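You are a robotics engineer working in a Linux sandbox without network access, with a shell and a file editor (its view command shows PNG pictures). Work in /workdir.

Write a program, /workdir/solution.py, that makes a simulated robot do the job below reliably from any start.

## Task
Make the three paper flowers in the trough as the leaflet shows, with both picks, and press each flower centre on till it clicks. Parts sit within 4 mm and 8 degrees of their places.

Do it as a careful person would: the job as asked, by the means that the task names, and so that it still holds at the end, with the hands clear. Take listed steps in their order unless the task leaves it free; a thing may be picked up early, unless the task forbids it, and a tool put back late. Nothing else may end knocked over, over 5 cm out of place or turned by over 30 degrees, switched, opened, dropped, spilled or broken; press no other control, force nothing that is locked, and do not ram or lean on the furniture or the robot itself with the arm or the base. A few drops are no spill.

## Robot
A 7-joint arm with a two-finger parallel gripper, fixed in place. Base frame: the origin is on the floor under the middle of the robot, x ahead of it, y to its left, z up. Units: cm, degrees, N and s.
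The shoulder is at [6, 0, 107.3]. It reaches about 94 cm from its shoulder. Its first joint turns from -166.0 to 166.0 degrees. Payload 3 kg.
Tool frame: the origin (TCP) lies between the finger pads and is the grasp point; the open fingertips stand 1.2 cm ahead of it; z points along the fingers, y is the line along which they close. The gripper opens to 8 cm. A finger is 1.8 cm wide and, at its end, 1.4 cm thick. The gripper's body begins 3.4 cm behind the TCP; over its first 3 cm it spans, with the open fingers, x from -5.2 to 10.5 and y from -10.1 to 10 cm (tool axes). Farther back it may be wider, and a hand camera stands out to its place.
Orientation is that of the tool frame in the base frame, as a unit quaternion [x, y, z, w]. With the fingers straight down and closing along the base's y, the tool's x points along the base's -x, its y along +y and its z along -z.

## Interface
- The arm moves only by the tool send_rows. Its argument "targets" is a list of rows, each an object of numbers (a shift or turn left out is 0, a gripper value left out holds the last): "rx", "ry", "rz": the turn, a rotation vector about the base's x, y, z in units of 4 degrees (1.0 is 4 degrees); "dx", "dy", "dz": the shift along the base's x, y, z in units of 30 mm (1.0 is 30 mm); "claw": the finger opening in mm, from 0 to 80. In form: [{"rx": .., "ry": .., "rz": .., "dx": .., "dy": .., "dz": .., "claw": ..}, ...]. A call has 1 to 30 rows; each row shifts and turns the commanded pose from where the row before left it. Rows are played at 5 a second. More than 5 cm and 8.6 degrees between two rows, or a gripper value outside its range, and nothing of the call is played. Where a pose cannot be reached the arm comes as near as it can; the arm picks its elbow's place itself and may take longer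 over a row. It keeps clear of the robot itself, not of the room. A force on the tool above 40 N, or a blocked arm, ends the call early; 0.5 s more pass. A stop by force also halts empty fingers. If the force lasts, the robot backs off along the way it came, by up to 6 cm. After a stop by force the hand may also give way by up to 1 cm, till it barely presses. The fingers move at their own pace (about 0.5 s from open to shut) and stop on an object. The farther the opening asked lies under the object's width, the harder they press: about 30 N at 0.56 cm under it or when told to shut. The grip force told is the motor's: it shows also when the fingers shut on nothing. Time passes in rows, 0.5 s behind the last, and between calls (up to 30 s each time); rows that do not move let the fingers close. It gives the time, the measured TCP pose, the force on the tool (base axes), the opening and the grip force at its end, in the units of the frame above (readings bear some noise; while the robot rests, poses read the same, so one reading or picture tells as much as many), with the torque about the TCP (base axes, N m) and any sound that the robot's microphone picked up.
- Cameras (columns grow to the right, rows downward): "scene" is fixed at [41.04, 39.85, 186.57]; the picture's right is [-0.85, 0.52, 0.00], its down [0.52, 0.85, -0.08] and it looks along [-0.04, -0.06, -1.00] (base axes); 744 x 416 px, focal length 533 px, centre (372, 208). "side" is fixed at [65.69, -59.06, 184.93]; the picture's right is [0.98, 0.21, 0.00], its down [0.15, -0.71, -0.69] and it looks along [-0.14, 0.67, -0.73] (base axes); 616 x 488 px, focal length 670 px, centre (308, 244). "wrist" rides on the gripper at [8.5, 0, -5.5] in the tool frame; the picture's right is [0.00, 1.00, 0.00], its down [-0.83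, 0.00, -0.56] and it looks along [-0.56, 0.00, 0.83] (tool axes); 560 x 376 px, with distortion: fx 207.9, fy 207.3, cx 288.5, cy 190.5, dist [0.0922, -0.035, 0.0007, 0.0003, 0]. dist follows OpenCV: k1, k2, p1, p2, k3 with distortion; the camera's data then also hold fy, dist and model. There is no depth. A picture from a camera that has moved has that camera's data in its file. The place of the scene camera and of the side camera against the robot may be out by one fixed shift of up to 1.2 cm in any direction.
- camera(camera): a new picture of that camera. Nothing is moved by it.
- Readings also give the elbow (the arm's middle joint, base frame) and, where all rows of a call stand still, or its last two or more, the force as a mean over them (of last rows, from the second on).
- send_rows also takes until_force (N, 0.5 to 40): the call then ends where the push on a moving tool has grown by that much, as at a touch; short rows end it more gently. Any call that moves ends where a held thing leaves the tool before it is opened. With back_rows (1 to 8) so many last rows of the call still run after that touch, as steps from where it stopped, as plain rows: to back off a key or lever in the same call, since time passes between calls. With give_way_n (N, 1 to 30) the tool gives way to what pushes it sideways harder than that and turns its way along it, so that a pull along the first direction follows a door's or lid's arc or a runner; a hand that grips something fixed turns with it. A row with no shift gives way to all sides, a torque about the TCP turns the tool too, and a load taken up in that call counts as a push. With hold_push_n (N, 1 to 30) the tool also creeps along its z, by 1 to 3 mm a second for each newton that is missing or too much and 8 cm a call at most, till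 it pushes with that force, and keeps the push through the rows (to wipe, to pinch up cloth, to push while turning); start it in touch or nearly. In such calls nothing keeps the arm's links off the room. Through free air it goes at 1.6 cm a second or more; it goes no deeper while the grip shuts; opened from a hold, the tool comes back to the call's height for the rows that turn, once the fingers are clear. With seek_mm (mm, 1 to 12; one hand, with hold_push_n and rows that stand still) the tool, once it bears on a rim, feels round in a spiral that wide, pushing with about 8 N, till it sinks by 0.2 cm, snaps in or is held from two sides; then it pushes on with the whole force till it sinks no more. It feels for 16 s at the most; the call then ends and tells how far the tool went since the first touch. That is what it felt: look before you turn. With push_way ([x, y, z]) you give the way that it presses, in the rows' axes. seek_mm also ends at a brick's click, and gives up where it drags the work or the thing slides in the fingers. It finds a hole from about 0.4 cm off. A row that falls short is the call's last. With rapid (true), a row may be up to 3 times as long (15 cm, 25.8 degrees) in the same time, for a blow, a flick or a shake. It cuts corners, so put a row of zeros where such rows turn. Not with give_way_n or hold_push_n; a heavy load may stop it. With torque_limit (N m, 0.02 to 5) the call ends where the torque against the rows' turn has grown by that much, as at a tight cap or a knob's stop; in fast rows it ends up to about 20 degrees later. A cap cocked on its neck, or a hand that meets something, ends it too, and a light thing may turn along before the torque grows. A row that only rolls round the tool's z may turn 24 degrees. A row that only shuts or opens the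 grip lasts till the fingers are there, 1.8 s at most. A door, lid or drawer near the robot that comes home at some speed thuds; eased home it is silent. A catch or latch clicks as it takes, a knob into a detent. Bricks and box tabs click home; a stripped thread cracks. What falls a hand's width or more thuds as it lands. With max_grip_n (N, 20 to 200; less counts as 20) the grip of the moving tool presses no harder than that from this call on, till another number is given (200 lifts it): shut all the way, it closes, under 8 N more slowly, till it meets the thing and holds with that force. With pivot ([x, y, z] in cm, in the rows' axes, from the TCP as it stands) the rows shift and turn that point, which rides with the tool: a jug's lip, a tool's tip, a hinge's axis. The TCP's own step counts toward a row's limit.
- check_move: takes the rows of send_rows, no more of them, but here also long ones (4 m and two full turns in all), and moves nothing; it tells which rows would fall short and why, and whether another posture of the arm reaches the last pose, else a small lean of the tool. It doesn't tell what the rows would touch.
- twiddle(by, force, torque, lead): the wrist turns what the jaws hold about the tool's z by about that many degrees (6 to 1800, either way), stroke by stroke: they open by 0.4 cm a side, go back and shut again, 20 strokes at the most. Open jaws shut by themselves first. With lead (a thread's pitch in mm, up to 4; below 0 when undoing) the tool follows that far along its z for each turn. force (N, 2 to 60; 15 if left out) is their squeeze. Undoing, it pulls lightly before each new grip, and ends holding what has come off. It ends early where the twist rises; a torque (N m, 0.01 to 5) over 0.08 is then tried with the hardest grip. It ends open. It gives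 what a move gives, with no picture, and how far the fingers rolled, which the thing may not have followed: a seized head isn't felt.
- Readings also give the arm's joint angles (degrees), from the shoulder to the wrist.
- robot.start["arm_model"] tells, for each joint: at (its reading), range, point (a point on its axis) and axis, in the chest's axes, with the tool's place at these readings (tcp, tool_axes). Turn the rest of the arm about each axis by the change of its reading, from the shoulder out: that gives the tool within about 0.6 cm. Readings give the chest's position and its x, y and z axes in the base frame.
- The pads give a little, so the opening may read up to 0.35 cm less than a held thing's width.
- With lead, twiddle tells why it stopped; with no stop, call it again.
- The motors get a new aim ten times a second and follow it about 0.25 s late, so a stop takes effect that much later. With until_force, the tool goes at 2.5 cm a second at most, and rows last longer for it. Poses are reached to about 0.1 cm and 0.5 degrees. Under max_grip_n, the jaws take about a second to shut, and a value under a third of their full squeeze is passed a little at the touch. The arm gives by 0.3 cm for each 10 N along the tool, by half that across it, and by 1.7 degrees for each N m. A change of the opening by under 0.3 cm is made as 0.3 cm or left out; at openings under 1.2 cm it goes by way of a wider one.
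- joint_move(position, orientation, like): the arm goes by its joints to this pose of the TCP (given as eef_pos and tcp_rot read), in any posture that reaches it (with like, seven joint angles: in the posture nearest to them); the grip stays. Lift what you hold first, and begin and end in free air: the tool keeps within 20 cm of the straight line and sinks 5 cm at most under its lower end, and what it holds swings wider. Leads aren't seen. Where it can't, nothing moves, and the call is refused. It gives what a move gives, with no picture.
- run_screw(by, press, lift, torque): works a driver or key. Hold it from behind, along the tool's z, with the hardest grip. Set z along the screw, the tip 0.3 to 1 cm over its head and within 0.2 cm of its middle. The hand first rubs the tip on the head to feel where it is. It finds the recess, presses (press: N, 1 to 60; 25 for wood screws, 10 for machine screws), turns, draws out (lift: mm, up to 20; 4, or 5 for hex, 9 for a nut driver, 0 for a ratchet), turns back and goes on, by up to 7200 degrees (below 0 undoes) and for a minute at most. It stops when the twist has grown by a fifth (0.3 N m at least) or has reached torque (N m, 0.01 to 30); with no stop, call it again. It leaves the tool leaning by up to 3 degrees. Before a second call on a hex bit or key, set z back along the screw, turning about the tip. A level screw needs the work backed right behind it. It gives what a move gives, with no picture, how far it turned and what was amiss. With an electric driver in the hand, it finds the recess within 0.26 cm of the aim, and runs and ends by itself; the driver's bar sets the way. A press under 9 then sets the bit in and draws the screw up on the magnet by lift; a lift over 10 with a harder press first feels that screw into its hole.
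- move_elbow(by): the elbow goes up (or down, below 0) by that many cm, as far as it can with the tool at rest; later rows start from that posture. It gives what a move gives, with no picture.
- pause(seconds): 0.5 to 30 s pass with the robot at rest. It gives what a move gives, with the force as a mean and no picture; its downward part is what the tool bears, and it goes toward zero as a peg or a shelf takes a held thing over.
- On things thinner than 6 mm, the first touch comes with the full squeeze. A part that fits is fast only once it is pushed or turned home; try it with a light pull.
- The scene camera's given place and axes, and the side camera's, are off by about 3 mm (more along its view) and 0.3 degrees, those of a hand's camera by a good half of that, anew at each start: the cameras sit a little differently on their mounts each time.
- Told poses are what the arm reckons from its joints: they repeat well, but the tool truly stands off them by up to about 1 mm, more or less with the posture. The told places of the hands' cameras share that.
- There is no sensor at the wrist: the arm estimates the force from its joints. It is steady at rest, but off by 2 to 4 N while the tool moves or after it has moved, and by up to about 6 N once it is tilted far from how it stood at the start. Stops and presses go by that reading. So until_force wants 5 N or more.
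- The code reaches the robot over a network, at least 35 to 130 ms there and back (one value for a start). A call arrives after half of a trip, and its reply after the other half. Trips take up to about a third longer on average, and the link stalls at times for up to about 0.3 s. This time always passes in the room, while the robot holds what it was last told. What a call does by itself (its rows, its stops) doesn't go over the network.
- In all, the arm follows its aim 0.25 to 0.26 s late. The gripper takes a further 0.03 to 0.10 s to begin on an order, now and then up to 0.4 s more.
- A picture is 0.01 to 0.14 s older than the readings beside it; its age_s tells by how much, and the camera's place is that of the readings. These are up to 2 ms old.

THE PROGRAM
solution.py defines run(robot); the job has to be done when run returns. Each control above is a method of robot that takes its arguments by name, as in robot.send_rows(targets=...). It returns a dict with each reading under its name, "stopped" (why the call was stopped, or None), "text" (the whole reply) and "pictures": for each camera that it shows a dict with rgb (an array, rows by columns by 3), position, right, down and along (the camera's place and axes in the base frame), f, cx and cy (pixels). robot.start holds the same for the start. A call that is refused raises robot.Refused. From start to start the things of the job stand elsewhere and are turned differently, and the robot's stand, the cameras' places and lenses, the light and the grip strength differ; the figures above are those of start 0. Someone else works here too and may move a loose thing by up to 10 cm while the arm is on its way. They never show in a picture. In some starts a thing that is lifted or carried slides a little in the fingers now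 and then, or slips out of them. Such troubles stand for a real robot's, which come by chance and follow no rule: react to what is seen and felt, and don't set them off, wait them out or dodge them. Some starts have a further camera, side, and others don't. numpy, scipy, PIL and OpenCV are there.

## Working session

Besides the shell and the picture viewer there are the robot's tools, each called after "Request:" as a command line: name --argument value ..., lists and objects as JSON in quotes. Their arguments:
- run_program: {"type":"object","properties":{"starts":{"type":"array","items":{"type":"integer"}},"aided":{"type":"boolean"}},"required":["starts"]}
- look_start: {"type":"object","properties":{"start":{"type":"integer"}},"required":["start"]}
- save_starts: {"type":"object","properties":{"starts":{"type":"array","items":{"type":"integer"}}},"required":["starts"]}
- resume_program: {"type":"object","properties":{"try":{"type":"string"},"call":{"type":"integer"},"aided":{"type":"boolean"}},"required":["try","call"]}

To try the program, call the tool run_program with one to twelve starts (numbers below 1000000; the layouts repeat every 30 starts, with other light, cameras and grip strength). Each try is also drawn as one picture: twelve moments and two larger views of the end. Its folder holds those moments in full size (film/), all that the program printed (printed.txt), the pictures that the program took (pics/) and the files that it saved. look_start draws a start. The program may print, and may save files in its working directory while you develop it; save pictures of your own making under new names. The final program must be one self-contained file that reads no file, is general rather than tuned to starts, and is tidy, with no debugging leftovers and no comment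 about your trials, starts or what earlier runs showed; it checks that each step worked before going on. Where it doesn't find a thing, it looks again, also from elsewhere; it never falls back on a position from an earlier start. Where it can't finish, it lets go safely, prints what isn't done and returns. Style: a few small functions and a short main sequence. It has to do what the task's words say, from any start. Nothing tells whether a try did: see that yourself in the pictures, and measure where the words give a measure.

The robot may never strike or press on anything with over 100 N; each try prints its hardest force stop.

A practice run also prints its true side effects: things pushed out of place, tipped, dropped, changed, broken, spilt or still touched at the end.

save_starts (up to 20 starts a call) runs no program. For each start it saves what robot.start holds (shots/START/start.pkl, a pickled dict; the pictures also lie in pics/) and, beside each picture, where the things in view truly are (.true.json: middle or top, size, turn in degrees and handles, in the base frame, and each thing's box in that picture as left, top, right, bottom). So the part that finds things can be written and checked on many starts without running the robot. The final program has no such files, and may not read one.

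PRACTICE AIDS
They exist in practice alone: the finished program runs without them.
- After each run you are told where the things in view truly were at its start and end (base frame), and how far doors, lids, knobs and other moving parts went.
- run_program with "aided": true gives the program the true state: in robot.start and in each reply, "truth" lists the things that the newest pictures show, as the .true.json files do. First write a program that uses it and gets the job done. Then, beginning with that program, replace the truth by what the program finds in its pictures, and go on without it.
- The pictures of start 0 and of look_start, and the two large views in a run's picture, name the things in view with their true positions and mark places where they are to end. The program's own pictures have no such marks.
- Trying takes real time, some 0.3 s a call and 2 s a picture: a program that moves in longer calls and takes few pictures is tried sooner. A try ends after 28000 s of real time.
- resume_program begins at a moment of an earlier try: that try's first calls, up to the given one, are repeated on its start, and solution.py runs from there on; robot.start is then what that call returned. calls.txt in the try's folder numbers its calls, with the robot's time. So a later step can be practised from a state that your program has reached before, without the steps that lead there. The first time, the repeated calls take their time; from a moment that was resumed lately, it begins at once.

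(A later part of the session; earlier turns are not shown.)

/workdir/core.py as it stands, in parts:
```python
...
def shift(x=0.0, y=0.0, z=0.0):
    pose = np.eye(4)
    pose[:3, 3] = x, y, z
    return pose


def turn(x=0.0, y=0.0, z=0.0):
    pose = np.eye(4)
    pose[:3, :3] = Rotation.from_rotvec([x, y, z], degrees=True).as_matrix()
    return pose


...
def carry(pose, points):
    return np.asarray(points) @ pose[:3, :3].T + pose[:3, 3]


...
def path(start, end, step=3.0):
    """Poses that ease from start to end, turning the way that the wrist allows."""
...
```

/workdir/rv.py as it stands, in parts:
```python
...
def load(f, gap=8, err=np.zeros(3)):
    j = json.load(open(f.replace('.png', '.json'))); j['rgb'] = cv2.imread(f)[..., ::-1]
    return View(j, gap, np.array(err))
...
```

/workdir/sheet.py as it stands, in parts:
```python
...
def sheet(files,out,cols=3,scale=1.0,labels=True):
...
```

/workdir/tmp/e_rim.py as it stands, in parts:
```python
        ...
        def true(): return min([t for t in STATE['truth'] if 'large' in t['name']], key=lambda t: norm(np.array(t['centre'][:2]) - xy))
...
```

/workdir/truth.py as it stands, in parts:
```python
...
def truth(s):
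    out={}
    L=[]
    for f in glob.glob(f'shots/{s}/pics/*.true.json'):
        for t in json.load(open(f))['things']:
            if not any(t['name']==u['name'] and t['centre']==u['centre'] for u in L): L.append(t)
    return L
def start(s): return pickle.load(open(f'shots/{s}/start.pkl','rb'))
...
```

```bash
cd /workdir && cat src/z_dev.py build.sh exp.sh ed.py lg.sh st.py rv.py sheet.py; ls runs | tail -30; nproc
```

```text
# ---- development only
import time, pickle
np.set_printoptions(suppress=True, linewidth=200, precision=2)
LOG = open('log.txt', 'w'); STATE = dict(n=0, calls=0, pics=0, job=None, truth=[])
def say(*a): print(*a, file=LOG, flush=True)
def brief(p): return 'None' if p is None else f'{p[:3, 3]} yaw {bearing(p[:3, 0]):.1f} tilt {tilt_of(p):.1f}'
def picture(name, view, items, crop=True):
    im = cv2.resize(np.uint8((view.rgb * 200).clip(0, 255))[..., ::-1], None, fx=2, fy=2, interpolation=cv2.INTER_CUBIC).copy()
    for thing, pose in items:
        if pose is None: continue
        for pcs in [thing.pieces] + ([thing.marks] if thing.marks else []):
            for u in view.project(outline(view, pcs, pose, -9)[0]) * 2 + .5: cv2.circle(im, (int(round(u[0])), int(round(u[1]))), 0, (0, 0, 255), -1)
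    cv2.imwrite(f"d{STATE['pics']:03d}_{name}.jpg", im, [cv2.IMWRITE_JPEG_QUALITY, 88])
def truth_of(thing, pose):
    key = {'ring': 'petal', 'leaves': 'leaf', 'racks': 'zz'}.get(thing.name.split()[-1], thing.name.split()[-1])
    if pose is None: return ''
    mid = carry(pose, thing.middle)
    c = [t for t in STATE['truth'] if key in t['name']]
    if not c: return ''
    t = min(c, key=lambda t: norm(np.array(t['centre']) - mid))
    if norm(np.array(t['centre']) - mid) > 3: return ''
    k = 360 / thing.turns if thing.turns else 1e-6
    return f"| err {mid - t['centre']} yaw {(bearing(pose[:3, 0]) - t['yaw'] + k / 2) % k - k / 2:.1f} true tilt {t['tilt']}"
def note(what, *a):
    if what == 'rows':
        arm, n, gap, opt = a; r = arm.reply
        extra = [l[:110] for l in r['text'].split('\n') if not l.startswith(('clock', 'eef', 'tcp', 'contact', 'torque', 'finger_gap', 'gripper_f', 'joint', 'elbow', 'chest', 'mean'))]
        say(f"    #{STATE['calls']} t{r['clock']:.0f} n{n} {arm.pose[:3, 3]} h{heading_of(arm.pose):.0f} e{(arm.pose - arm.aim)[:3, 3]} F{r['contact_force']} gap {r['finger_gap']} {r['gripper_force']}", *extra)
    elif what == 'look': pass
    elif what == 'tray':
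        if a[0] < .7: say('tray', f'{a[0]:.2f}', brief(a[1]))
    elif what == 'plan': say(f"#{STATE['calls']} PLAN", a[0].name, f'{a[1][0]:.2f}', None if a[1][1] is None else f'heading {heading_of(a[1][1]):.0f} lean {180 - tilt_of(a[1][1]):.0f}')
    elif what == 'table':
        j, v = a; T = [j.trough, j.leaflet, j.rack_tray, j.peg_tray]
        picture('table', v, [(t, t.pose) for t in T]); say('table', *[brief(t.pose) for t in T], j.arm.mount_error)
    elif what in ('trough', 'racks'):
        j, v, s, p = a; t = getattr(j, what); say(f" p{STATE['pics']}", what, f'{s:.2f}', brief(p), truth_of(t, p))
        if what == 'trough' or s < .6: picture(what, v, [(t, p)])
    elif what in ('found', 'close', 'base', 'stem', 'check'):
        t, v, s, p = a; say(f" p{STATE['pics']}", what, t.name, f'{s:.2f}', brief(p), truth_of(t, p))
        j = STATE['job']
        if what in ('base', 'stem'): picture('place', v.hiding(v.hidden & False), [(t, p)] + ([(j.trough, j.trough.pose)] if what == 'stem' else []) + [(j.held, v.tool @ j.hold)] * (j.held is not None))
        elif what != 'found' or t.kind == 'centre': picture(what + '_' + t.name.replace(' ', '_'), v, [(t, p)])
    elif what == 'rest': say(f" p{STATE['pics']}", 'rest', a[0].name, f'{a[1]:.2f}', a[2][:3, 3], 'change', (a[2] - a[3])[:3, 3], truth_of(a[0], STATE['job'].arm.pose @ a[2]))
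    elif what == 'held':
        t, v, s, h, old = a; say(f" p{STATE['pics']}", 'held', t.name, f'{s:.2f}', h[:3, 3], 'change', (h - old)[:3, 3], turn_of(h @ inv(old)), truth_of(t, v.tool @ h))
        picture('held', v, [(t, v.tool @ h)])
    else: say(what, *a)
class Spy:
    def __init__(s, robot): s.r, s.start, s.Refused = robot, robot.start, robot.Refused
    def __getattr__(s, name):
        def call(**k):
            r = getattr(s.r, name)(**k); STATE['calls'] += 1; STATE['pics'] += name == 'camera'
            if r.get('truth'): STATE['truth'] = r['truth']
            return r
        return call
real_run, real_init = run, Job.__init__
def init(s, robot): real_init(s, robot); STATE['job'] = s
Job.__init__ = init
def run(robot):
    t = time.process_time()
    real_run(Spy(robot))
    print('calls', STATE['calls'], 'pics', STATE['pics'], 'cpu', round(time.process_time() - t), 'done', len(STATE['job'].done))
#!/bin/bash
cd /workdir
cat src/a_geometry.py src/b_things.py src/c_vision.py src/d_arm.py src/e_job.py > core.py
if [ "$1" = final ]; then grep -v '^ *note(' core.py > solution.py; else cat core.py src/z_dev.py > solution.py; fi
printf '\n\ndef note(*a): pass\n' >> core.py
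python3 -m py_compile solution.py && wc -l solution.py
#!/bin/bash
# usage: exp.sh file : core + dev logging + experiment's own run()
cd /workdir; ./build.sh >/dev/null; cat $1 >> solution.py; python3 -m py_compile solution.py
def sub(f, a, b, n=1):
    f = f if '/' in f else {'a': 'src/a_geometry.py', 'b': 'src/b_things.py', 'c': 'src/c_vision.py', 'd': 'src/d_arm.py', 'e': 'src/e_job.py', 'z': 'src/z_dev.py'}[f]
    s = open(f).read(); assert s.count(a) >= 1, (f, a); open(f, 'w').write(s.replace(a, b) if n == 0 else s.replace(a, b, n))
def between(f, a, b, new):
    f = f if '/' in f else {'a': 'src/a_geometry.py', 'b': 'src/b_things.py', 'c': 'src/c_vision.py', 'd': 'src/d_arm.py', 'e': 'src/e_job.py', 'z': 'src/z_dev.py'}[f]
    s = open(f).read(); i = s.index(a); j = s.index(b, i + 1) if b else len(s); open(f, 'w').write(s[:i] + new + s[j:])
#!/bin/bash
# usage: lg.sh rundir [pattern]  : non-motion lines, plus motion lines that carry a message
grep -vE '^    #.*gap [0-9.]+ [0-9.]+$' runs/$1/log.txt | grep -E "${2:-.}" | cut -c1-${3:-170}
"""Summary of runs from their logs."""
import sys, glob, re, numpy as np
num = lambda s: np.array([float(x) for x in s.split()])
for d in sorted(sum([glob.glob('runs/' + a + '*') for a in sys.argv[1:]], [])):
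    L = open(d + '/log.txt').read().split('\n')
    print(d, '|', ' '.join(l[5:].replace(' ', '_', 1) + ';' for l in L if l.startswith('sits') and (abs(float(l.split()[-1])) > 3 or abs(float(l.split()[-2])) > 0.2)))
    n = 0
    for l in L:
        m = re.search(r' held .*change \[([^\]]*)\] \[([^\]]*)\]', l)
        if 'crack' in l or 'thud' in l or 'left the tool' in l or l.startswith('TROUBLE') or (m and (abs(num(m.group(1))[2]) > 0.15 or abs(num(m.group(2))).max() > 3.5)):
            n += 1
            if n < 9: print('   ', re.sub(r' +', ' ', re.sub(r'e\[.*gap|; the commanded.*', '', l.strip()))[:135])
from core import *
import json, glob
from tv import draw
def load(f, gap=8, err=np.zeros(3)):
    j = json.load(open(f.replace('.png', '.json'))); j['rgb'] = cv2.imread(f)[..., ::-1]
    return View(j, gap, np.array(err))
def pics(run): return [f for f in sorted(glob.glob(f'runs/{run}/pics/*_wrist.png'))]
import sys,cv2,numpy as np
def sheet(files,out,cols=3,scale=1.0,labels=True):
    ims=[cv2.imread(f) if isinstance(f,str) else f for f in files]
    ims=[cv2.resize(i,None,fx=scale,fy=scale,interpolation=cv2.INTER_CUBIC if scale>1 else cv2.INTER_AREA) for i in ims]
    h=max(i.shape[0] for i in ims);w=max(i.shape[1] for i in ims)
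    rows=(len(ims)+cols-1)//cols
    S=np.zeros((rows*h,cols*w,3),np.uint8)
    for k,i in enumerate(ims):
        r,c=divmod(k,cols);S[r*h:r*h+i.shape[0],c*w:c*w+i.shape[1]]=i
        if labels: cv2.putText(S,str(k) if labels is True else str(labels[k]),(c*w+4,r*h+16),0,0.55,(0,0,255),2)
    cv2.imwrite(out,S)
if __name__=='__main__':
    sheet(sys.argv[4:],sys.argv[1],int(sys.argv[2]),float(sys.argv[3]))
013_start37
013_start41
013_start51
013_start59
014_start30
014_start34
015_start0
016_start0
016_start1
017_start0
018_start0
019_start0
020_start0
021_start0
022_start0
023_start0
024_start0
024_start1
024_start2
024_start3
025_start1
025_start2
026_start1
026_start2
027_start3
027_start4
027_start5
027_start6
027_start7
027_start8
2
```

```bash
cd /workdir && for s in 3 4 5 6 7 8; do echo == $s; grep -B2 -A3 ' rest .*ring' runs/027_start$s/log.txt | grep -E 'rest|^    #' | sed -E 's/e\[[^]]*\] //; s/ +/ /g' | cut -c1-150 | head -40; done 2>&1 | grep -E '==|rest|n1 ' | head -130
```

```text
== 3
 #263 t346 n1 [37.58 64.96 77.5 ] h104 F[-0.3, -0.6, 1.9] gap 5.5 1.5
 #264 t347 n1 [37.58 64.96 77.5 ] h104 F[-0.1, -0.7, 1.4] gap 5.48 0.7
 p75 rest pink ring 0.91 [-0.01 -0. 1.29] change [ 0.06 -0. 0. ] | err [-0.03 -0.02 -0.11] yaw -0.8 true tilt 0
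 #305 t406 n1 [31.62 71.01 77.52] h117 F[0.3, -1.6, -0.7] gap 5.33 1.6
 #306 t406 n1 [31.62 71.01 77.52] h117 F[0.2, -1.7, -0.6] gap 5.31 1.2
 p87 rest yellow ring 0.73 [-0.03 0.01 1.3 ] change [0.04 0.01 0. ] | err [ 0. -0.06 -0.1 ] yaw 0.0 true tilt 0
 #344 t457 n1 [43.42 58.87 77.53] h152 F[0.1, -0.4, -0.8] gap 5.31 0.4
 #345 t458 n1 [43.42 58.87 77.53] h152 F[-0.1, -0.4, -1.0] gap 5.31 0.1
 p99 rest blue ring 0.85 [ 0.04 -0.1 1.31] change [-0. -0.01 0. ] | err [ 0.09 0.08 -0.1 ] yaw -0.5 true tilt 0
 #380 t504 n1 [37.06 52.69 77.93] h164 F[0.5, -0.1, -0.3] gap 3.78 4.0
 #381 t504 n1 [37.06 52.69 77.93] h164 F[0.4, 0.2, -0.3] gap 3.78 3.8
 p110 rest white ring 0.79 [0.1 0.03 1.7 ] change [0.03 0.03 0. ] | err [ 0.04 -0.06 -0.04] yaw -1.2 true tilt 0
 #419 t553 n1 [31.1 58.71 77.91] h90 F[0.4, -1.8, 1.1] gap 3.78 3.5
 #420 t553 n1 [31.1 58.71 77.91] h90 F[0.5, -1.8, 0.8] gap 3.78 3.8
 p122 rest orange ring 0.74 [0.07 0.01 1.72] change [0.07 0.01 0. ] | err [-0. -0.05 -0.08] yaw -0.6 true tilt 0
 #449 t588 n1 [25.21 64.74 77.94] h117 F[-0.5, -1.6, 0.1] gap 3.57 8.5
 #450 t589 n1 [25.21 64.74 77.94] h117 F[-0.4, -1.5, 0.4] gap 3.65 3.7
 p131 rest purple ring 0.80 [0.05 0.05 1.69] change [ 0.01 -0.02 0. ] | err [ 0.06 0.01 -0.03] yaw -0.1 true tilt 0
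== 4
 #305 t412 n1 [36.34 63.24 77.65] h100 F[-1.7, 0.8, -1.0] gap 5.34 2.0
 #306 t413 n1 [36.34 63.24 77.65] h100 F[-2.0, 0.9, -0.5] gap 5.31 1.2
 p82 rest pink ring 0.70 [ 0.11 -0. 1.31] change [ 0.11 -0. 0. ] | err [ 0.16 -0.17 0.02] yaw -0.3 true tilt 0
 #346 t465 n1 [30.88 69.67 77.76] h112 F[0.1, 1.0, 0.0] gap 5.37 3.6
 #347 t466 n1 [30.88 69.67 77.76] h112 F[0.2, 0.9, 0.2] gap 5.31 1.0
 p94 rest yellow ring 0.63 [0.04 0.01 1.36] change [0.08 0.01 0. ] | err [ 0.2 -0.17 0.08] yaw 0.4 true tilt 0
 #385 t516 n1 [41.73 56.61 77.63] h148 F[-0.3, 1.1, -1.0] gap 5.13 1.6
 #386 t516 n1 [41.73 56.61 77.63] h148 F[-0.3, 1.1, -0.9] gap 5.13 1.4
 p106 rest blue ring 0.68 [ 0.09 -0.12 1.28] change [ 0.05 -0.03 0. ] | err [ 0.26 -0. 0.03] yaw 0.9 true tilt 0
 #425 t566 n1 [34.9 50.86 77.96] h99 F[-1.2, 0.0, -1.2] gap 3.75 4.9
 #426 t566 n1 [34.9 50.86 77.96] h99 F[-1.4, 0.0, -1.1] gap 3.75 4.7
 p118 rest white ring 0.73 [0.04 0.01 1.65] change [0.1 0.01 0. ] | err [ 0.21 -0.18 0.03] yaw -0.6 true tilt 0
 #458 t607 n1 [29.48 57.5 78.06] h130 F[0.5, -0.2, 0.7] gap 3.54 28.1
 #459 t608 n1 [29.48 57.5 78.06] h130 F[0.5, -0.5, 1.0] gap 3.57 2.1 heard: crack
 p127 rest orange ring 0.60 [0.07 0. 1.77] change [0.03 0. 0. ] | err [ 0.22 -0.07 0.02] yaw -0.7 true tilt 0
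 #505 t661 n1 [24.07 63.9 78.04] h112 F[1.1, -0.8, -0.3] gap 3.54 12.7
 #506 t662 n1 [24.05 63.9 78.04] h112 F[1.0, -0.7, -0.2] gap 3.48 0.4 heard: crack stopped in row 1: the held thing left the tool; the commanded pose 
 p140 rest purple ring 0.54 [-0.03 0.04 1.7 ] change [-0.01 -0.02 0. ] | err [0.16 0.03 0.06] yaw -2.5 true tilt 0
== 5
 #282 t358 n1 [32.16 75.77 77.46] h104 F[-1.8, -2.7, -0.4] gap 5.45 0.1
 #283 t359 n1 [32.17 75.77 77.47] h104 F[-1.8, -2.7, -0.4] gap 5.45 0.0
 p83 rest pink ring 0.85 [ 0.37 -0.01 1.26] change [ 0.04 -0.01 0. ] | err [-0.01 -0.08 -0.16] yaw -0.1 true tilt 0
 #304 t386 n1 [32.24 75.81 77.38] h104 F[-1.4, -1.7, -1.7] gap 5.51 0.1
 #305 t387 n1 [32.24 75.81 77.38] h104 F[-1.5, -1.8, -1.6] gap 5.51 0.0
 p89 rest pink ring 0.90 [0.32 0.02 1.22] change [0.03 0.02 0. ] | err [ 0.02 -0.02 -0.2 ] yaw 0.4 true tilt 0
 #328 t418 n1 [32.26 75.81 77.48] h104 F[-0.3, 0.1, 0.0] gap 5.6 0.1
 #329 t419 n1 [32.26 75.81 77.48] h104 F[-0.2, 0.1, 0.0] gap 5.6 0.0
 p95 rest pink ring 0.84 [0.37 0.01 1.3 ] change [0.06 0.01 0. ] | err [ 0.06 -0.04 -0.19] yaw 0.9 true tilt 0
 #350 t442 n1 [32.24 75.86 77.39] h104 F[-0.1, -0.8, 0.4] gap 5.6 0.0
 #351 t443 n1 [32.25 75.86 77.39] h104 F[0.0, -0.8, 0.4] gap 5.6 0.0
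 p101 rest pink ring 0.84 [0.35 0.04 1.24] change [0.03 0.04 0. ] | err [ 0.03 0.02 -0.22] yaw 0.9 true tilt 0
 #372 t466 n1 [32.27 75.78 77.46] h104 F[-1.3, -1.2, -0.8] gap 5.54 0.3
 #373 t467 n1 [32.27 75.78 77.46] h104 F[-1.3, -1.2, -0.8] gap 5.54 0.1
 p107 rest pink ring 0.82 [0.31 0.01 1.3 ] change [0.03 0.01 0. ] | err [ 0.06 -0.02 -0.19] yaw 0.8 true tilt 0
 #394 t491 n1 [32.21 75.84 77.46] h104 F[-2.0, -1.0, -1.6] gap 5.45 0.0
 #395 t492 n1 [32.22 75.84 77.46] h104 F[-2.0, -1.0, -1.6] gap 5.45 0.1
 p113 rest pink ring 0.86 [0.35 0.02 1.3 ] change [0.03 0.02 0. ] | err [ 0.01 0.01 -0.21] yaw 0.0 true tilt 0
== 6
== 7
 #265 t342 n1 [27.64 75.27 77.59] h105 F[0.5, -2.2, -0.2] gap 5.47 1.4
 #266 t343 n1 [27.64 75.27 77.59] h105 F[0.5, -2.1, -0.3] gap 5.47 1.3
 p76 rest pink ring 0.94 [ 0.21 -0. 1.32] change [ 0.02 -0. 0. ] | err [ 0.06 0.13 -0.06] yaw 0.2 true tilt 0
 #301 t386 n1 [21.58 81.25 77.64] h81 F[2.1, -1.7, 2.6] gap 5.48 0.3
 #302 t387 n1 [21.58 81.25 77.64] h81 F[2.2, -1.6, 2.6] gap 5.48 1.6
 p87 rest yellow ring 0.54 [0.46 0. 1.24] change [-0.06 0. -0. ] | err [-0.02 0.07 -0. ] yaw 0.2 true tilt 0
 #332 t426 n1 [33.56 69.19 77.62] h153 F[0.7, -1.5, 0.5] gap 5.27 0.5 stopped in row 1: the held thing left the tool; the commanded pose is now the me
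 #333 t427 n1 [33.56 69.19 77.62] h153 F[0.9, -1.6, 0.4] gap 5.27 0.7
 p96 rest blue ring 0.80 [ 0.13 -0.11 1.35] change [ 0.09 -0.02 0. ] | err [ 0.1 0.17 -0.05] yaw 0.4 true tilt 0
 #364 t464 n1 [27.27 62.82 78.04] h105 F[0.7, -1.6, 0.2] gap 3.68 11.7
 #365 t464 n1 [27.28 62.82 78.04] h105 F[0.8, -1.5, 0.0] gap 3.36 2.9 heard: crack stopped in row 1: the held thing left the tool; the commanded pose 
 p105 rest white ring 0.50 [0.04 0. 1.75] change [0.08 0. 0. ] | err [-0.01 -0.02 0.02] yaw -0.2 true tilt 0
 #396 t500 n1 [21.31 68.78 78.01] h135 F[0.5, -0.1, 0.1] gap 3.6 26.9
 #397 t502 n1 [21.31 68.78 78.02] h135 F[0.6, -0.2, 0.1] gap 3.56 0.1 heard: crack
 p114 rest orange ring 0.46 [0.06 0.02 1.68] change [0.11 0.02 0. ] | err [ 0.04 -0.08 0.06] yaw 0.2 true tilt 0
 #418 t525 n1 [21.15 69.11 77.68] h137 F[-0.4, 0.3, 2.3] gap 3.77 0.0
 #419 t526 n1 [21.15 69.11 77.68] h137 F[-0.2, 0.2, 2.1] gap 3.77 0.1
 p120 rest orange ring 0.51 [-0.11 0.02 1.7 ] change [-0.09 0.02 -0. ] | err [-0.24 0.37 -0.29] yaw 2.3 true tilt 0
 #440 t550 n1 [21.2 69.15 77.7 ] h136 F[-0.2, -1.5, 1.4] gap 3.66 0.3
 #441 t551 n1 [21.21 69.15 77.7 ] h136 F[-0.2, -1.6, 1.8] gap 3.66 0.2
 p126 rest orange ring 0.49 [-0.02 -0. 1.7 ] change [-0.01 -0. -0. ] | err [-0.21 0.36 -0.28] yaw 2.0 true tilt 0
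== 8
 #289 t384 n1 [31.51 60.97 77.58] h100 F[1.1, -0.7, -2.0] gap 5.5 0.7
 #290 t385 n1 [31.51 60.97 77.58] h100 F[0.9, -0.7, -2.2] gap 5.5 0.8
 p78 rest pink ring 0.88 [ 0.04 -0.01 1.28] change [ 0.06 -0.01 0. ] | err [ 0.03 -0.07 -0.02] yaw 0.5 true tilt 0
 #326 t435 n1 [26.08 67.59 77.62] h147 F[1.4, 0.1, -2.6] gap 5.46 1.2 stopped in row 1: the held thing left the tool; the commanded pose is now the me
 #327 t436 n1 [26.08 67.59 77.62] h147 F[1.3, 0.0, -2.7] gap 5.46 1.2
 p89 rest yellow ring 0.80 [0.13 0.01 1.32] change [0.05 0.01 0. ] | err [ 0.08 0.01 -0.03] yaw 0.0 true tilt 0
 #357 t474 n1 [37.07 54.53 77.56] h112 F[0.2, -1.9, -2.3] gap 5.3 0.2
 #358 t475 n1 [37.07 54.52 77.56] h112 F[0.2, -1.8, -2.3] gap 5.3 1.3
 p98 rest blue ring 0.83 [0.02 0.08 1.33] change [ 0.02 -0.01 0. ] | err [ 0.08 0.1 -0.08] yaw -0.9 true tilt 0
 #390 t516 n1 [30.07 48.76 78. ] h99 F[-0.6, -2.0, -1.8] gap 3.78 3.7
 #391 t516 n1 [30.07 48.76 78. ] h99 F[-0.5, -2.0, -1.7] gap 3.82 4.2
 p107 rest white ring 0.78 [ 0.09 -0. 1.73] change [ 0.07 -0. 0. ] | err [-0.02 -0.04 -0. ] yaw -0.1 true tilt 0
 #424 t557 n1 [24.68 55.3 77.99] h130 F[-1.2, -1.2, -1.1] gap 3.78 8.0
 #425 t559 n1 [24.68 55.3 77.98] h130 F[-1.3, -1.2, -1.2] gap 3.86 2.2
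 p117 rest orange ring 0.86 [-0.01 -0. 1.73] change [ 0. -0. -0.] | err [-0.03 0. -0.02] yaw -0.2 true tilt 0
 #454 t596 n1 [19.19 61.78 77.98] h147 F[1.0, -1.0, -1.2] gap 3.63 4.5
 #455 t597 n1 [19.19 61.78 77.98] h147 F[0.7, -0.7, -1.4] gap 3.63 3.7
 p126 rest purple ring 0.80 [-0.01 -0.06 1.71] change [-0.03 0.01 0. ] | err [ 0.08 0.15 -0.01] yaw -1.0 true tilt 0
```

```bash
cd /workdir && cat runs/027_start4/printed.txt; ls runs/027_start4 | head -20; grep PLAN runs/027_start*/log.txt | grep -E 'ring|centre' | cut -c1-100
```

```text
Trying again: the green leaves is not in the hand
Trying again: the brown centre did not go in
calls 668 pics 186 cpu 36 done 17
calls.txt
d002_table.jpg
d003_trough.jpg
d005_close_red_pick.jpg
d006_close_red_pick.jpg
d008_held.jpg
d008_place.jpg
d009_held.jpg
d009_place.jpg
d010_held.jpg
d010_place.jpg
d011_check_red_pick.jpg
d011_place.jpg
d013_close_teal_pick.jpg
d014_close_teal_pick.jpg
d016_held.jpg
d016_place.jpg
d017_held.jpg
d017_place.jpg
d018_held.jpg
runs/027_start3/log.txt:#253 PLAN pink ring 0.58 heading 105 lean 0
runs/027_start3/log.txt:#294 PLAN yellow ring 0.51 heading 116 lean 0
runs/027_start3/log.txt:#334 PLAN blue ring 1.01 heading 153 lean 0
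runs/027_start3/log.txt:#370 PLAN white ring 1.59 heading 165 lean 0
runs/027_start3/log.txt:#409 PLAN orange ring 1.01 heading 89 lean 0
runs/027_start3/log.txt:#439 PLAN purple ring 1.09 heading 118 lean 0
runs/027_start3/log.txt:#478 PLAN yellow centre 12.00 None
runs/027_start3/log.txt:#485 PLAN yellow centre 12.00 None
runs/027_start3/log.txt:#492 PLAN yellow centre 12.00 None
runs/027_start3/log.txt:#499 PLAN yellow centre 12.00 None
runs/027_start3/log.txt:#506 PLAN yellow centre 12.00 None
runs/027_start3/log.txt:#513 PLAN yellow centre 12.00 None
runs/027_start4/log.txt:#294 PLAN pink ring 0.71 heading 100 lean 0
runs/027_start4/log.txt:#336 PLAN yellow ring 0.54 heading 111 lean 0
runs/027_start4/log.txt:#375 PLAN blue ring 0.94 heading 148 lean 0
runs/027_start4/log.txt:#415 PLAN white ring 1.23 heading 100 lean 0
runs/027_start4/log.txt:#448 PLAN orange ring 1.07 heading 130 lean 0
runs/027_start4/log.txt:#495 PLAN purple ring 1.09 heading 112 lean 0
runs/027_start4/log.txt:#531 PLAN yellow centre 2.02 heading 66 lean 0
runs/027_start4/log.txt:#576 PLAN brown centre 3.80 heading 108 lean 7
runs/027_start4/log.txt:#629 PLAN cream centre 4.19 heading -20 lean 0
runs/027_start5/log.txt:#271 PLAN pink ring 1.83 heading 103 lean 14
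runs/027_start5/log.txt:#294 PLAN pink ring 1.80 heading 104 lean 14
runs/027_start5/log.txt:#316 PLAN pink ring 1.72 heading 103 lean 14
runs/027_start5/log.txt:#340 PLAN pink ring 1.77 heading 103 lean 14
runs/027_start5/log.txt:#362 PLAN pink ring 1.74 heading 103 lean 14
runs/027_start5/log.txt:#384 PLAN pink ring 1.71 heading 102 lean 14
runs/027_start7/log.txt:#255 PLAN pink ring 1.02 heading 105 lean 7
runs/027_start7/log.txt:#291 PLAN yellow ring 3.11 heading 81 lean 21
runs/027_start7/log.txt:#322 PLAN blue ring 0.70 heading 153 lean 0
runs/027_start7/log.txt:#354 PLAN white ring 1.01 heading 105 lean 0
runs/027_start7/log.txt:#386 PLAN orange ring 1.05 heading 135 lean 0
runs/027_start7/log.txt:#408 PLAN orange ring 1.06 heading 137 lean 0
runs/027_start7/log.txt:#430 PLAN orange ring 1.06 heading 136 lean 0
runs/027_start7/log.txt:#452 PLAN orange ring 1.06 heading 136 lean 0
runs/027_start7/log.txt:#474 PLAN orange ring 1.07 heading 139 lean 0
runs/027_start7/log.txt:#496 PLAN orange ring 1.06 heading 137 lean 0
runs/027_start8/log.txt:#279 PLAN pink ring 0.44 heading 99 lean 0
runs/027_start8/log.txt:#316 PLAN yellow ring 0.45 heading 147 lean 0
runs/027_start8/log.txt:#347 PLAN blue ring 0.79 heading 111 lean 0
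runs/027_start8/log.txt:#380 PLAN white ring 2.34 heading 99 lean 0
runs/027_start8/log.txt:#414 PLAN orange ring 1.00 heading 129 lean 0
runs/027_start8/log.txt:#444 PLAN purple ring 1.29 heading 146 lean 0
runs/027_start8/log.txt:#478 PLAN yellow centre 3.29 heading 43 lean 0
runs/027_start8/log.txt:#524 PLAN brown centre 12.00 None
runs/027_start8/log.txt:#531 PLAN brown centre 12.00 None
runs/027_start8/log.txt:#538 PLAN brown centre 12.00 None
runs/027_start8/log.txt:#545 PLAN brown centre 12.00 None
runs/027_start8/log.txt:#552 PLAN brown centre 12.00 None
runs/027_start8/log.txt:#559 PLAN brown centre 12.00 None
```

```bash
cd /workdir && for s in 3 4 5 7 8; do echo "== $s"; grep -E '^    #' runs/027_start$s/log.txt | sed -E 's/.*gap ([0-9.]+) ([0-9.]+).*/\1/' | uniq | awk '$1>2.0 && $1<7.9' | tr '\n' ' ' | cut -c1-900; echo; done; sed -n '1,400p' runs/027_start5/calls.txt | sed -n '280,284p' | cut -c1-300
```

```text
== 3
3.44 2.5 3.38 3.78 3.49 2.69 3.57 3.15 2.9 3.15 3.65 2.14 2.23 3.7 2.18 2.23 3.82 2.23 2.23 6.34 5.5 5.48 5.46 5.48 5.46 5.48 5.46 5.48 5.46 5.48 5.46 6.38 6.38 5.33 5.31 6.4 6.19 5.31 5.29 5.31 5.29 5.31 5.29 5.31 6.19 4.72 3.78 4.79 4.98 3.78 4.79 4.66 3.57 3.65 4.64 

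== 4
3.42 2.49 3.39 3.6 2.67 3.57 3.03 3.0 3.0 3.75 2.34 2.22 3.69 2.22 2.22 3.69 2.19 2.25 3.69 2.19 2.22 3.0 6.39 5.34 5.31 6.42 6.3 5.37 5.31 6.42 6.24 5.13 6.24 4.71 3.75 4.74 4.77 3.54 3.57 4.77 5.49 4.71 3.63 4.83 4.71 3.54 3.48 3.54 4.62 2.4 2.46 2.4 2.37 2.97 2.37 2.4 

== 5
3.36 2.49 3.39 4.03 3.62 2.67 3.57 2.87 3.1 2.96 3.8 2.09 2.23 3.8 2.38 2.09 2.23 3.8 2.41 2.09 2.23 6.29 5.45 6.44 6.29 5.51 6.41 6.32 5.6 6.41 6.29 5.6 6.41 6.29 5.54 5.51 6.41 6.41 5.45 6.35 

== 7
3.43 2.48 3.38 3.75 2.68 3.58 3.21 2.91 2.91 2.99 3.81 2.21 2.23 3.85 2.24 2.23 3.69 2.19 2.23 6.44 5.47 6.37 6.36 5.48 6.38 6.2 5.27 6.17 4.69 3.68 3.36 3.68 4.78 4.68 3.6 3.56 4.76 4.96 3.77 4.77 4.77 3.66 4.76 4.96 3.77 3.76 4.76 4.97 3.81 4.81 4.72 3.68 3.67 4.77 

== 8
3.35 2.5 3.39 3.78 2.69 3.59 2.92 2.89 2.89 3.82 2.22 2.22 3.16 3.67 2.15 2.22 3.67 2.15 2.22 6.4 5.5 6.4 6.4 5.46 6.36 6.2 5.3 6.2 4.68 3.78 3.82 4.8 4.68 3.78 3.86 4.76 4.64 3.63 4.64 4.41 2.3 2.42 2.38 

280 354.2 s send_rows
281 356.5 s send_rows
282 358.2 s send_rows
283 358.9 s send_rows
284 358.9 s camera
```

```bash
cd /workdir && ls tmp | head -60; python3 - <<'E'
import pickle,numpy as np
s=pickle.load(open('shots/0/start.pkl','rb'))
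print(s.keys()); print(s['arm_model'])
E
```

```text
a.png
b.png
c.png
c2.py
c3.py
centres.json
col.py
e_drift.py
e_hub.py
e_rim.py
leaflet.png
m.py
rect.py
s.png
t.py
t1.py
dict_keys(['stopped', 'text', 'clock', 'eef_pos', 'tcp_rot', 'contact_force', 'torque', 'finger_gap', 'gripper_force', 'joint angles', 'elbow', 'chest position', 'chest axes', 'pictures', 'arm_model'])
{'at': [49.58, -16.88, 43.64, 136.44, 13.97, 56.7, 84.14], 'range': [[-164.0, 164.0], [-99.0, 99.0], [-164.0, 164.0], [6.0, 174.0], [-164.0, 164.0], [-33.0, 179.0], [-209.0, 119.0]], 'point': [[6.0, 0.0, 0.0], [6.0, 0.0, 0.0], [0.05, -6.98, 30.24], [-0.58, 1.06, 31.97], [1.11, 37.57, 17.6], [1.11, 37.57, 17.6], [1.98, 46.33, 6.9]], 'axis': [[0.0, 0.0, 1.0], [-0.7613, 0.6484, 0.0], [-0.1882, -0.221, 0.9569], [-0.9791, -0.0336, -0.2003], [0.0837, 0.8318, -0.5487], [-0.9949, 0.1011, 0.0015], [-0.0015, 0.0006, -1.0]], 'slides': [False, False, False, False, False, False, False], 'tcp': [1.97, 46.34, -3.1], 'tool_axes': [[-1.0, -0.001, 0.0015], [-0.001, 1.0, 0.0006], [-0.0015, 0.0006, -1.0]]}
```

```bash
cd /workdir && head -c 600 tmp/centres.json; echo; cat truth.py | head -30; python3 - <<'E'
import json,glob
f=glob.glob('shots/3/pics/*scene*.true.json')[0]
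j=json.load(open(f))
for t in (j if isinstance(j,list) else j.get('things',j)): print({k:v for k,v in t.items() if k in('name','centre','size','yaw','tilt')})
E
grep -E 'table|found.*centre|racks' runs/027_start8/log.txt | tail -5 | cut -c1-200
```

```text
{"30brown": [69.34422914062165, 24.965535660726964, 76.2], "30cream": [87.67512638213519, 8.521104880354425, 76.2], "33brown": [64.89447428954674, 21.181242903229226, 76.2], "33cream": [83.57257142768329, 29.339517622953, 76.2], "37brown": [51.13793704978165, 21.231234240013652, 76.2], "37cream": [69.76116712345383, 19.56241540339707, 76.2], "41brown": [77.89707260871718, -24.399857687724783, 76.2], "41cream": [67.65323398562904, -41.119610290664916, 76.2], "51brown": [53.288237054671605, 7.091401752371507, 76.2], "51cream": [75.74541395973492, -1.4081842508254625, 76.2], "59brown": [69.546366
import json,glob,pickle,numpy as np
def truth(s):
    out={}
    L=[]
    for f in glob.glob(f'shots/{s}/pics/*.true.json'):
        for t in json.load(open(f))['things']:
            if not any(t['name']==u['name'] and t['centre']==u['centre'] for u in L): L.append(t)
    return L
def start(s): return pickle.load(open(f'shots/{s}/start.pkl','rb'))
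if __name__=='__main__':
  for s in range(30):
    L=truth(s); st=start(s)
    tr=[t for t in L if t['name']=='flower trough'][0]
    ls=[t for t in L if t['name']=='long stem']
    print(s,'eef',st['eef_pos'],st['chest position'],'trough',tr['centre'],tr['yaw'],tr['size'],'long',[(t['centre'],t['yaw']) for t in ls],'centres',[(t['centre'],t['tilt']) for t in L if t['name']=='flower centre'], len(L), set(t['name'] for t in L)-{'flower trough','short stem','long stem','medium stem','leaf pair','large petal ring','small petal ring','heart pick','butterfly pick','flower centre'})
{'name': 'flower trough', 'centre': [53.8, 40.3, 77.4], 'size': [23.4, 8.0, 4.9], 'yaw': 171.0, 'tilt': 0}
{'name': 'short stem', 'centre': [77.0, 22.0, 79.9], 'size': [0.9, 0.9, 8.8], 'yaw': -46.0, 'tilt': 0}
{'name': 'leaf pair', 'centre': [31.0, 46.7, 76.7], 'size': [5.7, 1.5, 0.9], 'yaw': -55.0, 'tilt': 0}
{'name': 'large petal ring', 'centre': [37.5, 65.0, 76.9], 'size': [5.6, 5.2, 1.1], 'yaw': -45.0, 'tilt': 0}
{'name': 'small petal ring', 'centre': [37.1, 52.6, 76.8], 'size': [4.0, 3.7, 1.0], 'yaw': -45.0, 'tilt': 0}
{'name': 'long stem', 'centre': [81.5, 17.3, 81.4], 'size': [0.9, 0.9, 11.8], 'yaw': -46.0, 'tilt': 0}
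{'name': 'leaf pair', 'centre': [25.0, 52.7, 76.7], 'size': [5.7, 1.5, 0.9], 'yaw': -40.0, 'tilt': 0}
{'name': 'large petal ring', 'centre': [31.5, 71.1, 76.9], 'size': [5.6, 5.4, 1.1], 'yaw': -45.0, 'tilt': 0}
{'name': 'small petal ring', 'centre': [31.1, 58.7, 76.8], 'size': [4.0, 4.0, 1.0], 'yaw': -45.0, 'tilt': 0}
{'name': 'medium stem', 'centre': [72.5, 26.6, 80.6], 'size': [0.9, 0.9, 10.3], 'yaw': -46.0, 'tilt': 0}
{'name': 'leaf pair', 'centre': [19.1, 58.8, 76.7], 'size': [5.7, 1.5, 0.9], 'yaw': -25.0, 'tilt': 0}
{'name': 'large petal ring', 'centre': [43.5, 58.9, 76.9], 'size': [5.4, 5.5, 1.1], 'yaw': -45.0, 'tilt': 0}
{'name': 'small petal ring', 'centre': [25.2, 64.7, 76.8], 'size': [3.9, 3.9, 1.0], 'yaw': -45.0, 'tilt': 0}
{'name': 'heart pick', 'centre': [73.0, 13.2, 78.3], 'size': [2.6, 0.3, 5.7], 'yaw': -46.0, 'tilt': 0}
{'name': 'butterfly pick', 'centre': [67.7, 18.6, 78.3], 'size': [2.8, 0.3, 5.7], 'yaw': -46.0, 'tilt': 0}
{'name': 'flower centre', 'centre': [90.7, 11.9, 75.8], 'size': [1.6, 1.6, 1.6], 'yaw': -64.0, 'tilt': 0}
 p158 found brown centre 0.56 [60.27 27.54 75.49] yaw 2.8 tilt 0.0 
 p158 found cream centre 0.81 [63.71 10.86 75.49] yaw -4.9 tilt 0.0 
 p159 racks 0.96 [64.62 15.18 74.99] yaw 136.2 tilt 0.0 
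 p161 found brown centre 0.56 [60.33 27.53 75.5 ] yaw -2.8 tilt 0.0 
 p161 found cream centre 0.85 [63.75 10.87 75.49] yaw 2.6 tilt 0.0 
```

```bash
cd /workdir && cat > tmp/lay.py <<'E'
import sys; sys.path.insert(0,'.')
from core import *
from truth import truth,start
import pickle
from sheet import sheet
out={}; ims=[]
for s in range(30):
    L=truth(s); st=start(s); g=lambda n:[t for t in L if t['name']==n]
    tr=g('flower trough')[0]; 
    stems=[g(n)[0] for n in('short stem','long stem','medium stem') if g(n)]; picks=[g(n)[0] for n in('heart pick','butterfly pick') if g(n)]
    c=np.mean([t['centre'][:2] for t in stems],0); yaw=stems[0]['yaw']
    R=shift(*c,75)@turn(z=yaw)
    if carry(inv(R),picks[0]['centre'])[1]<0: R=R@turn(z=180)
    R=R@shift(-2,9)
    p=st['pictures']['scene']; rgb=np.array(p['rgb']); A=np.array([p['right'],p['down'],p['along']])
    k=6; X,Y=np.meshgrid(np.arange(-22,22,1/k),np.arange(-28,16,1/k))
    P=carry(R,np.stack([X,Y,0*X+1.6],-1)); q=(P-p['position'])@A.T
    uv=q[...,:2]/q[...,2:]*p['f']+[p['cx'],p['cy']]
    im=cv2.remap(rgb,np.float32(uv[...,0]),np.float32(uv[...,1]),cv2.INTER_CUBIC)
    f=np.float32(im); w=np.median(f[(f.min(2)>.8*f.max(2))&(f.max(2)>np.percentile(f.max(2),60))],0); f/=w
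    ims.append(np.uint8((f*200).clip(0,255))[...,::-1].copy())
    out[s]=dict(racks=R,trough=shift(*tr['centre'][:2],75)@turn(z=tr['yaw']),yellow=g('flower centre')[0] if g('flower centre') else None,rect=f,n=len(stems))
pickle.dump(out,open('tmp/lay.pkl','wb'))
sheet(ims,'tmp/a.png',6,1.0)
E
python3 tmp/lay.py
```

```text
(no output)
```

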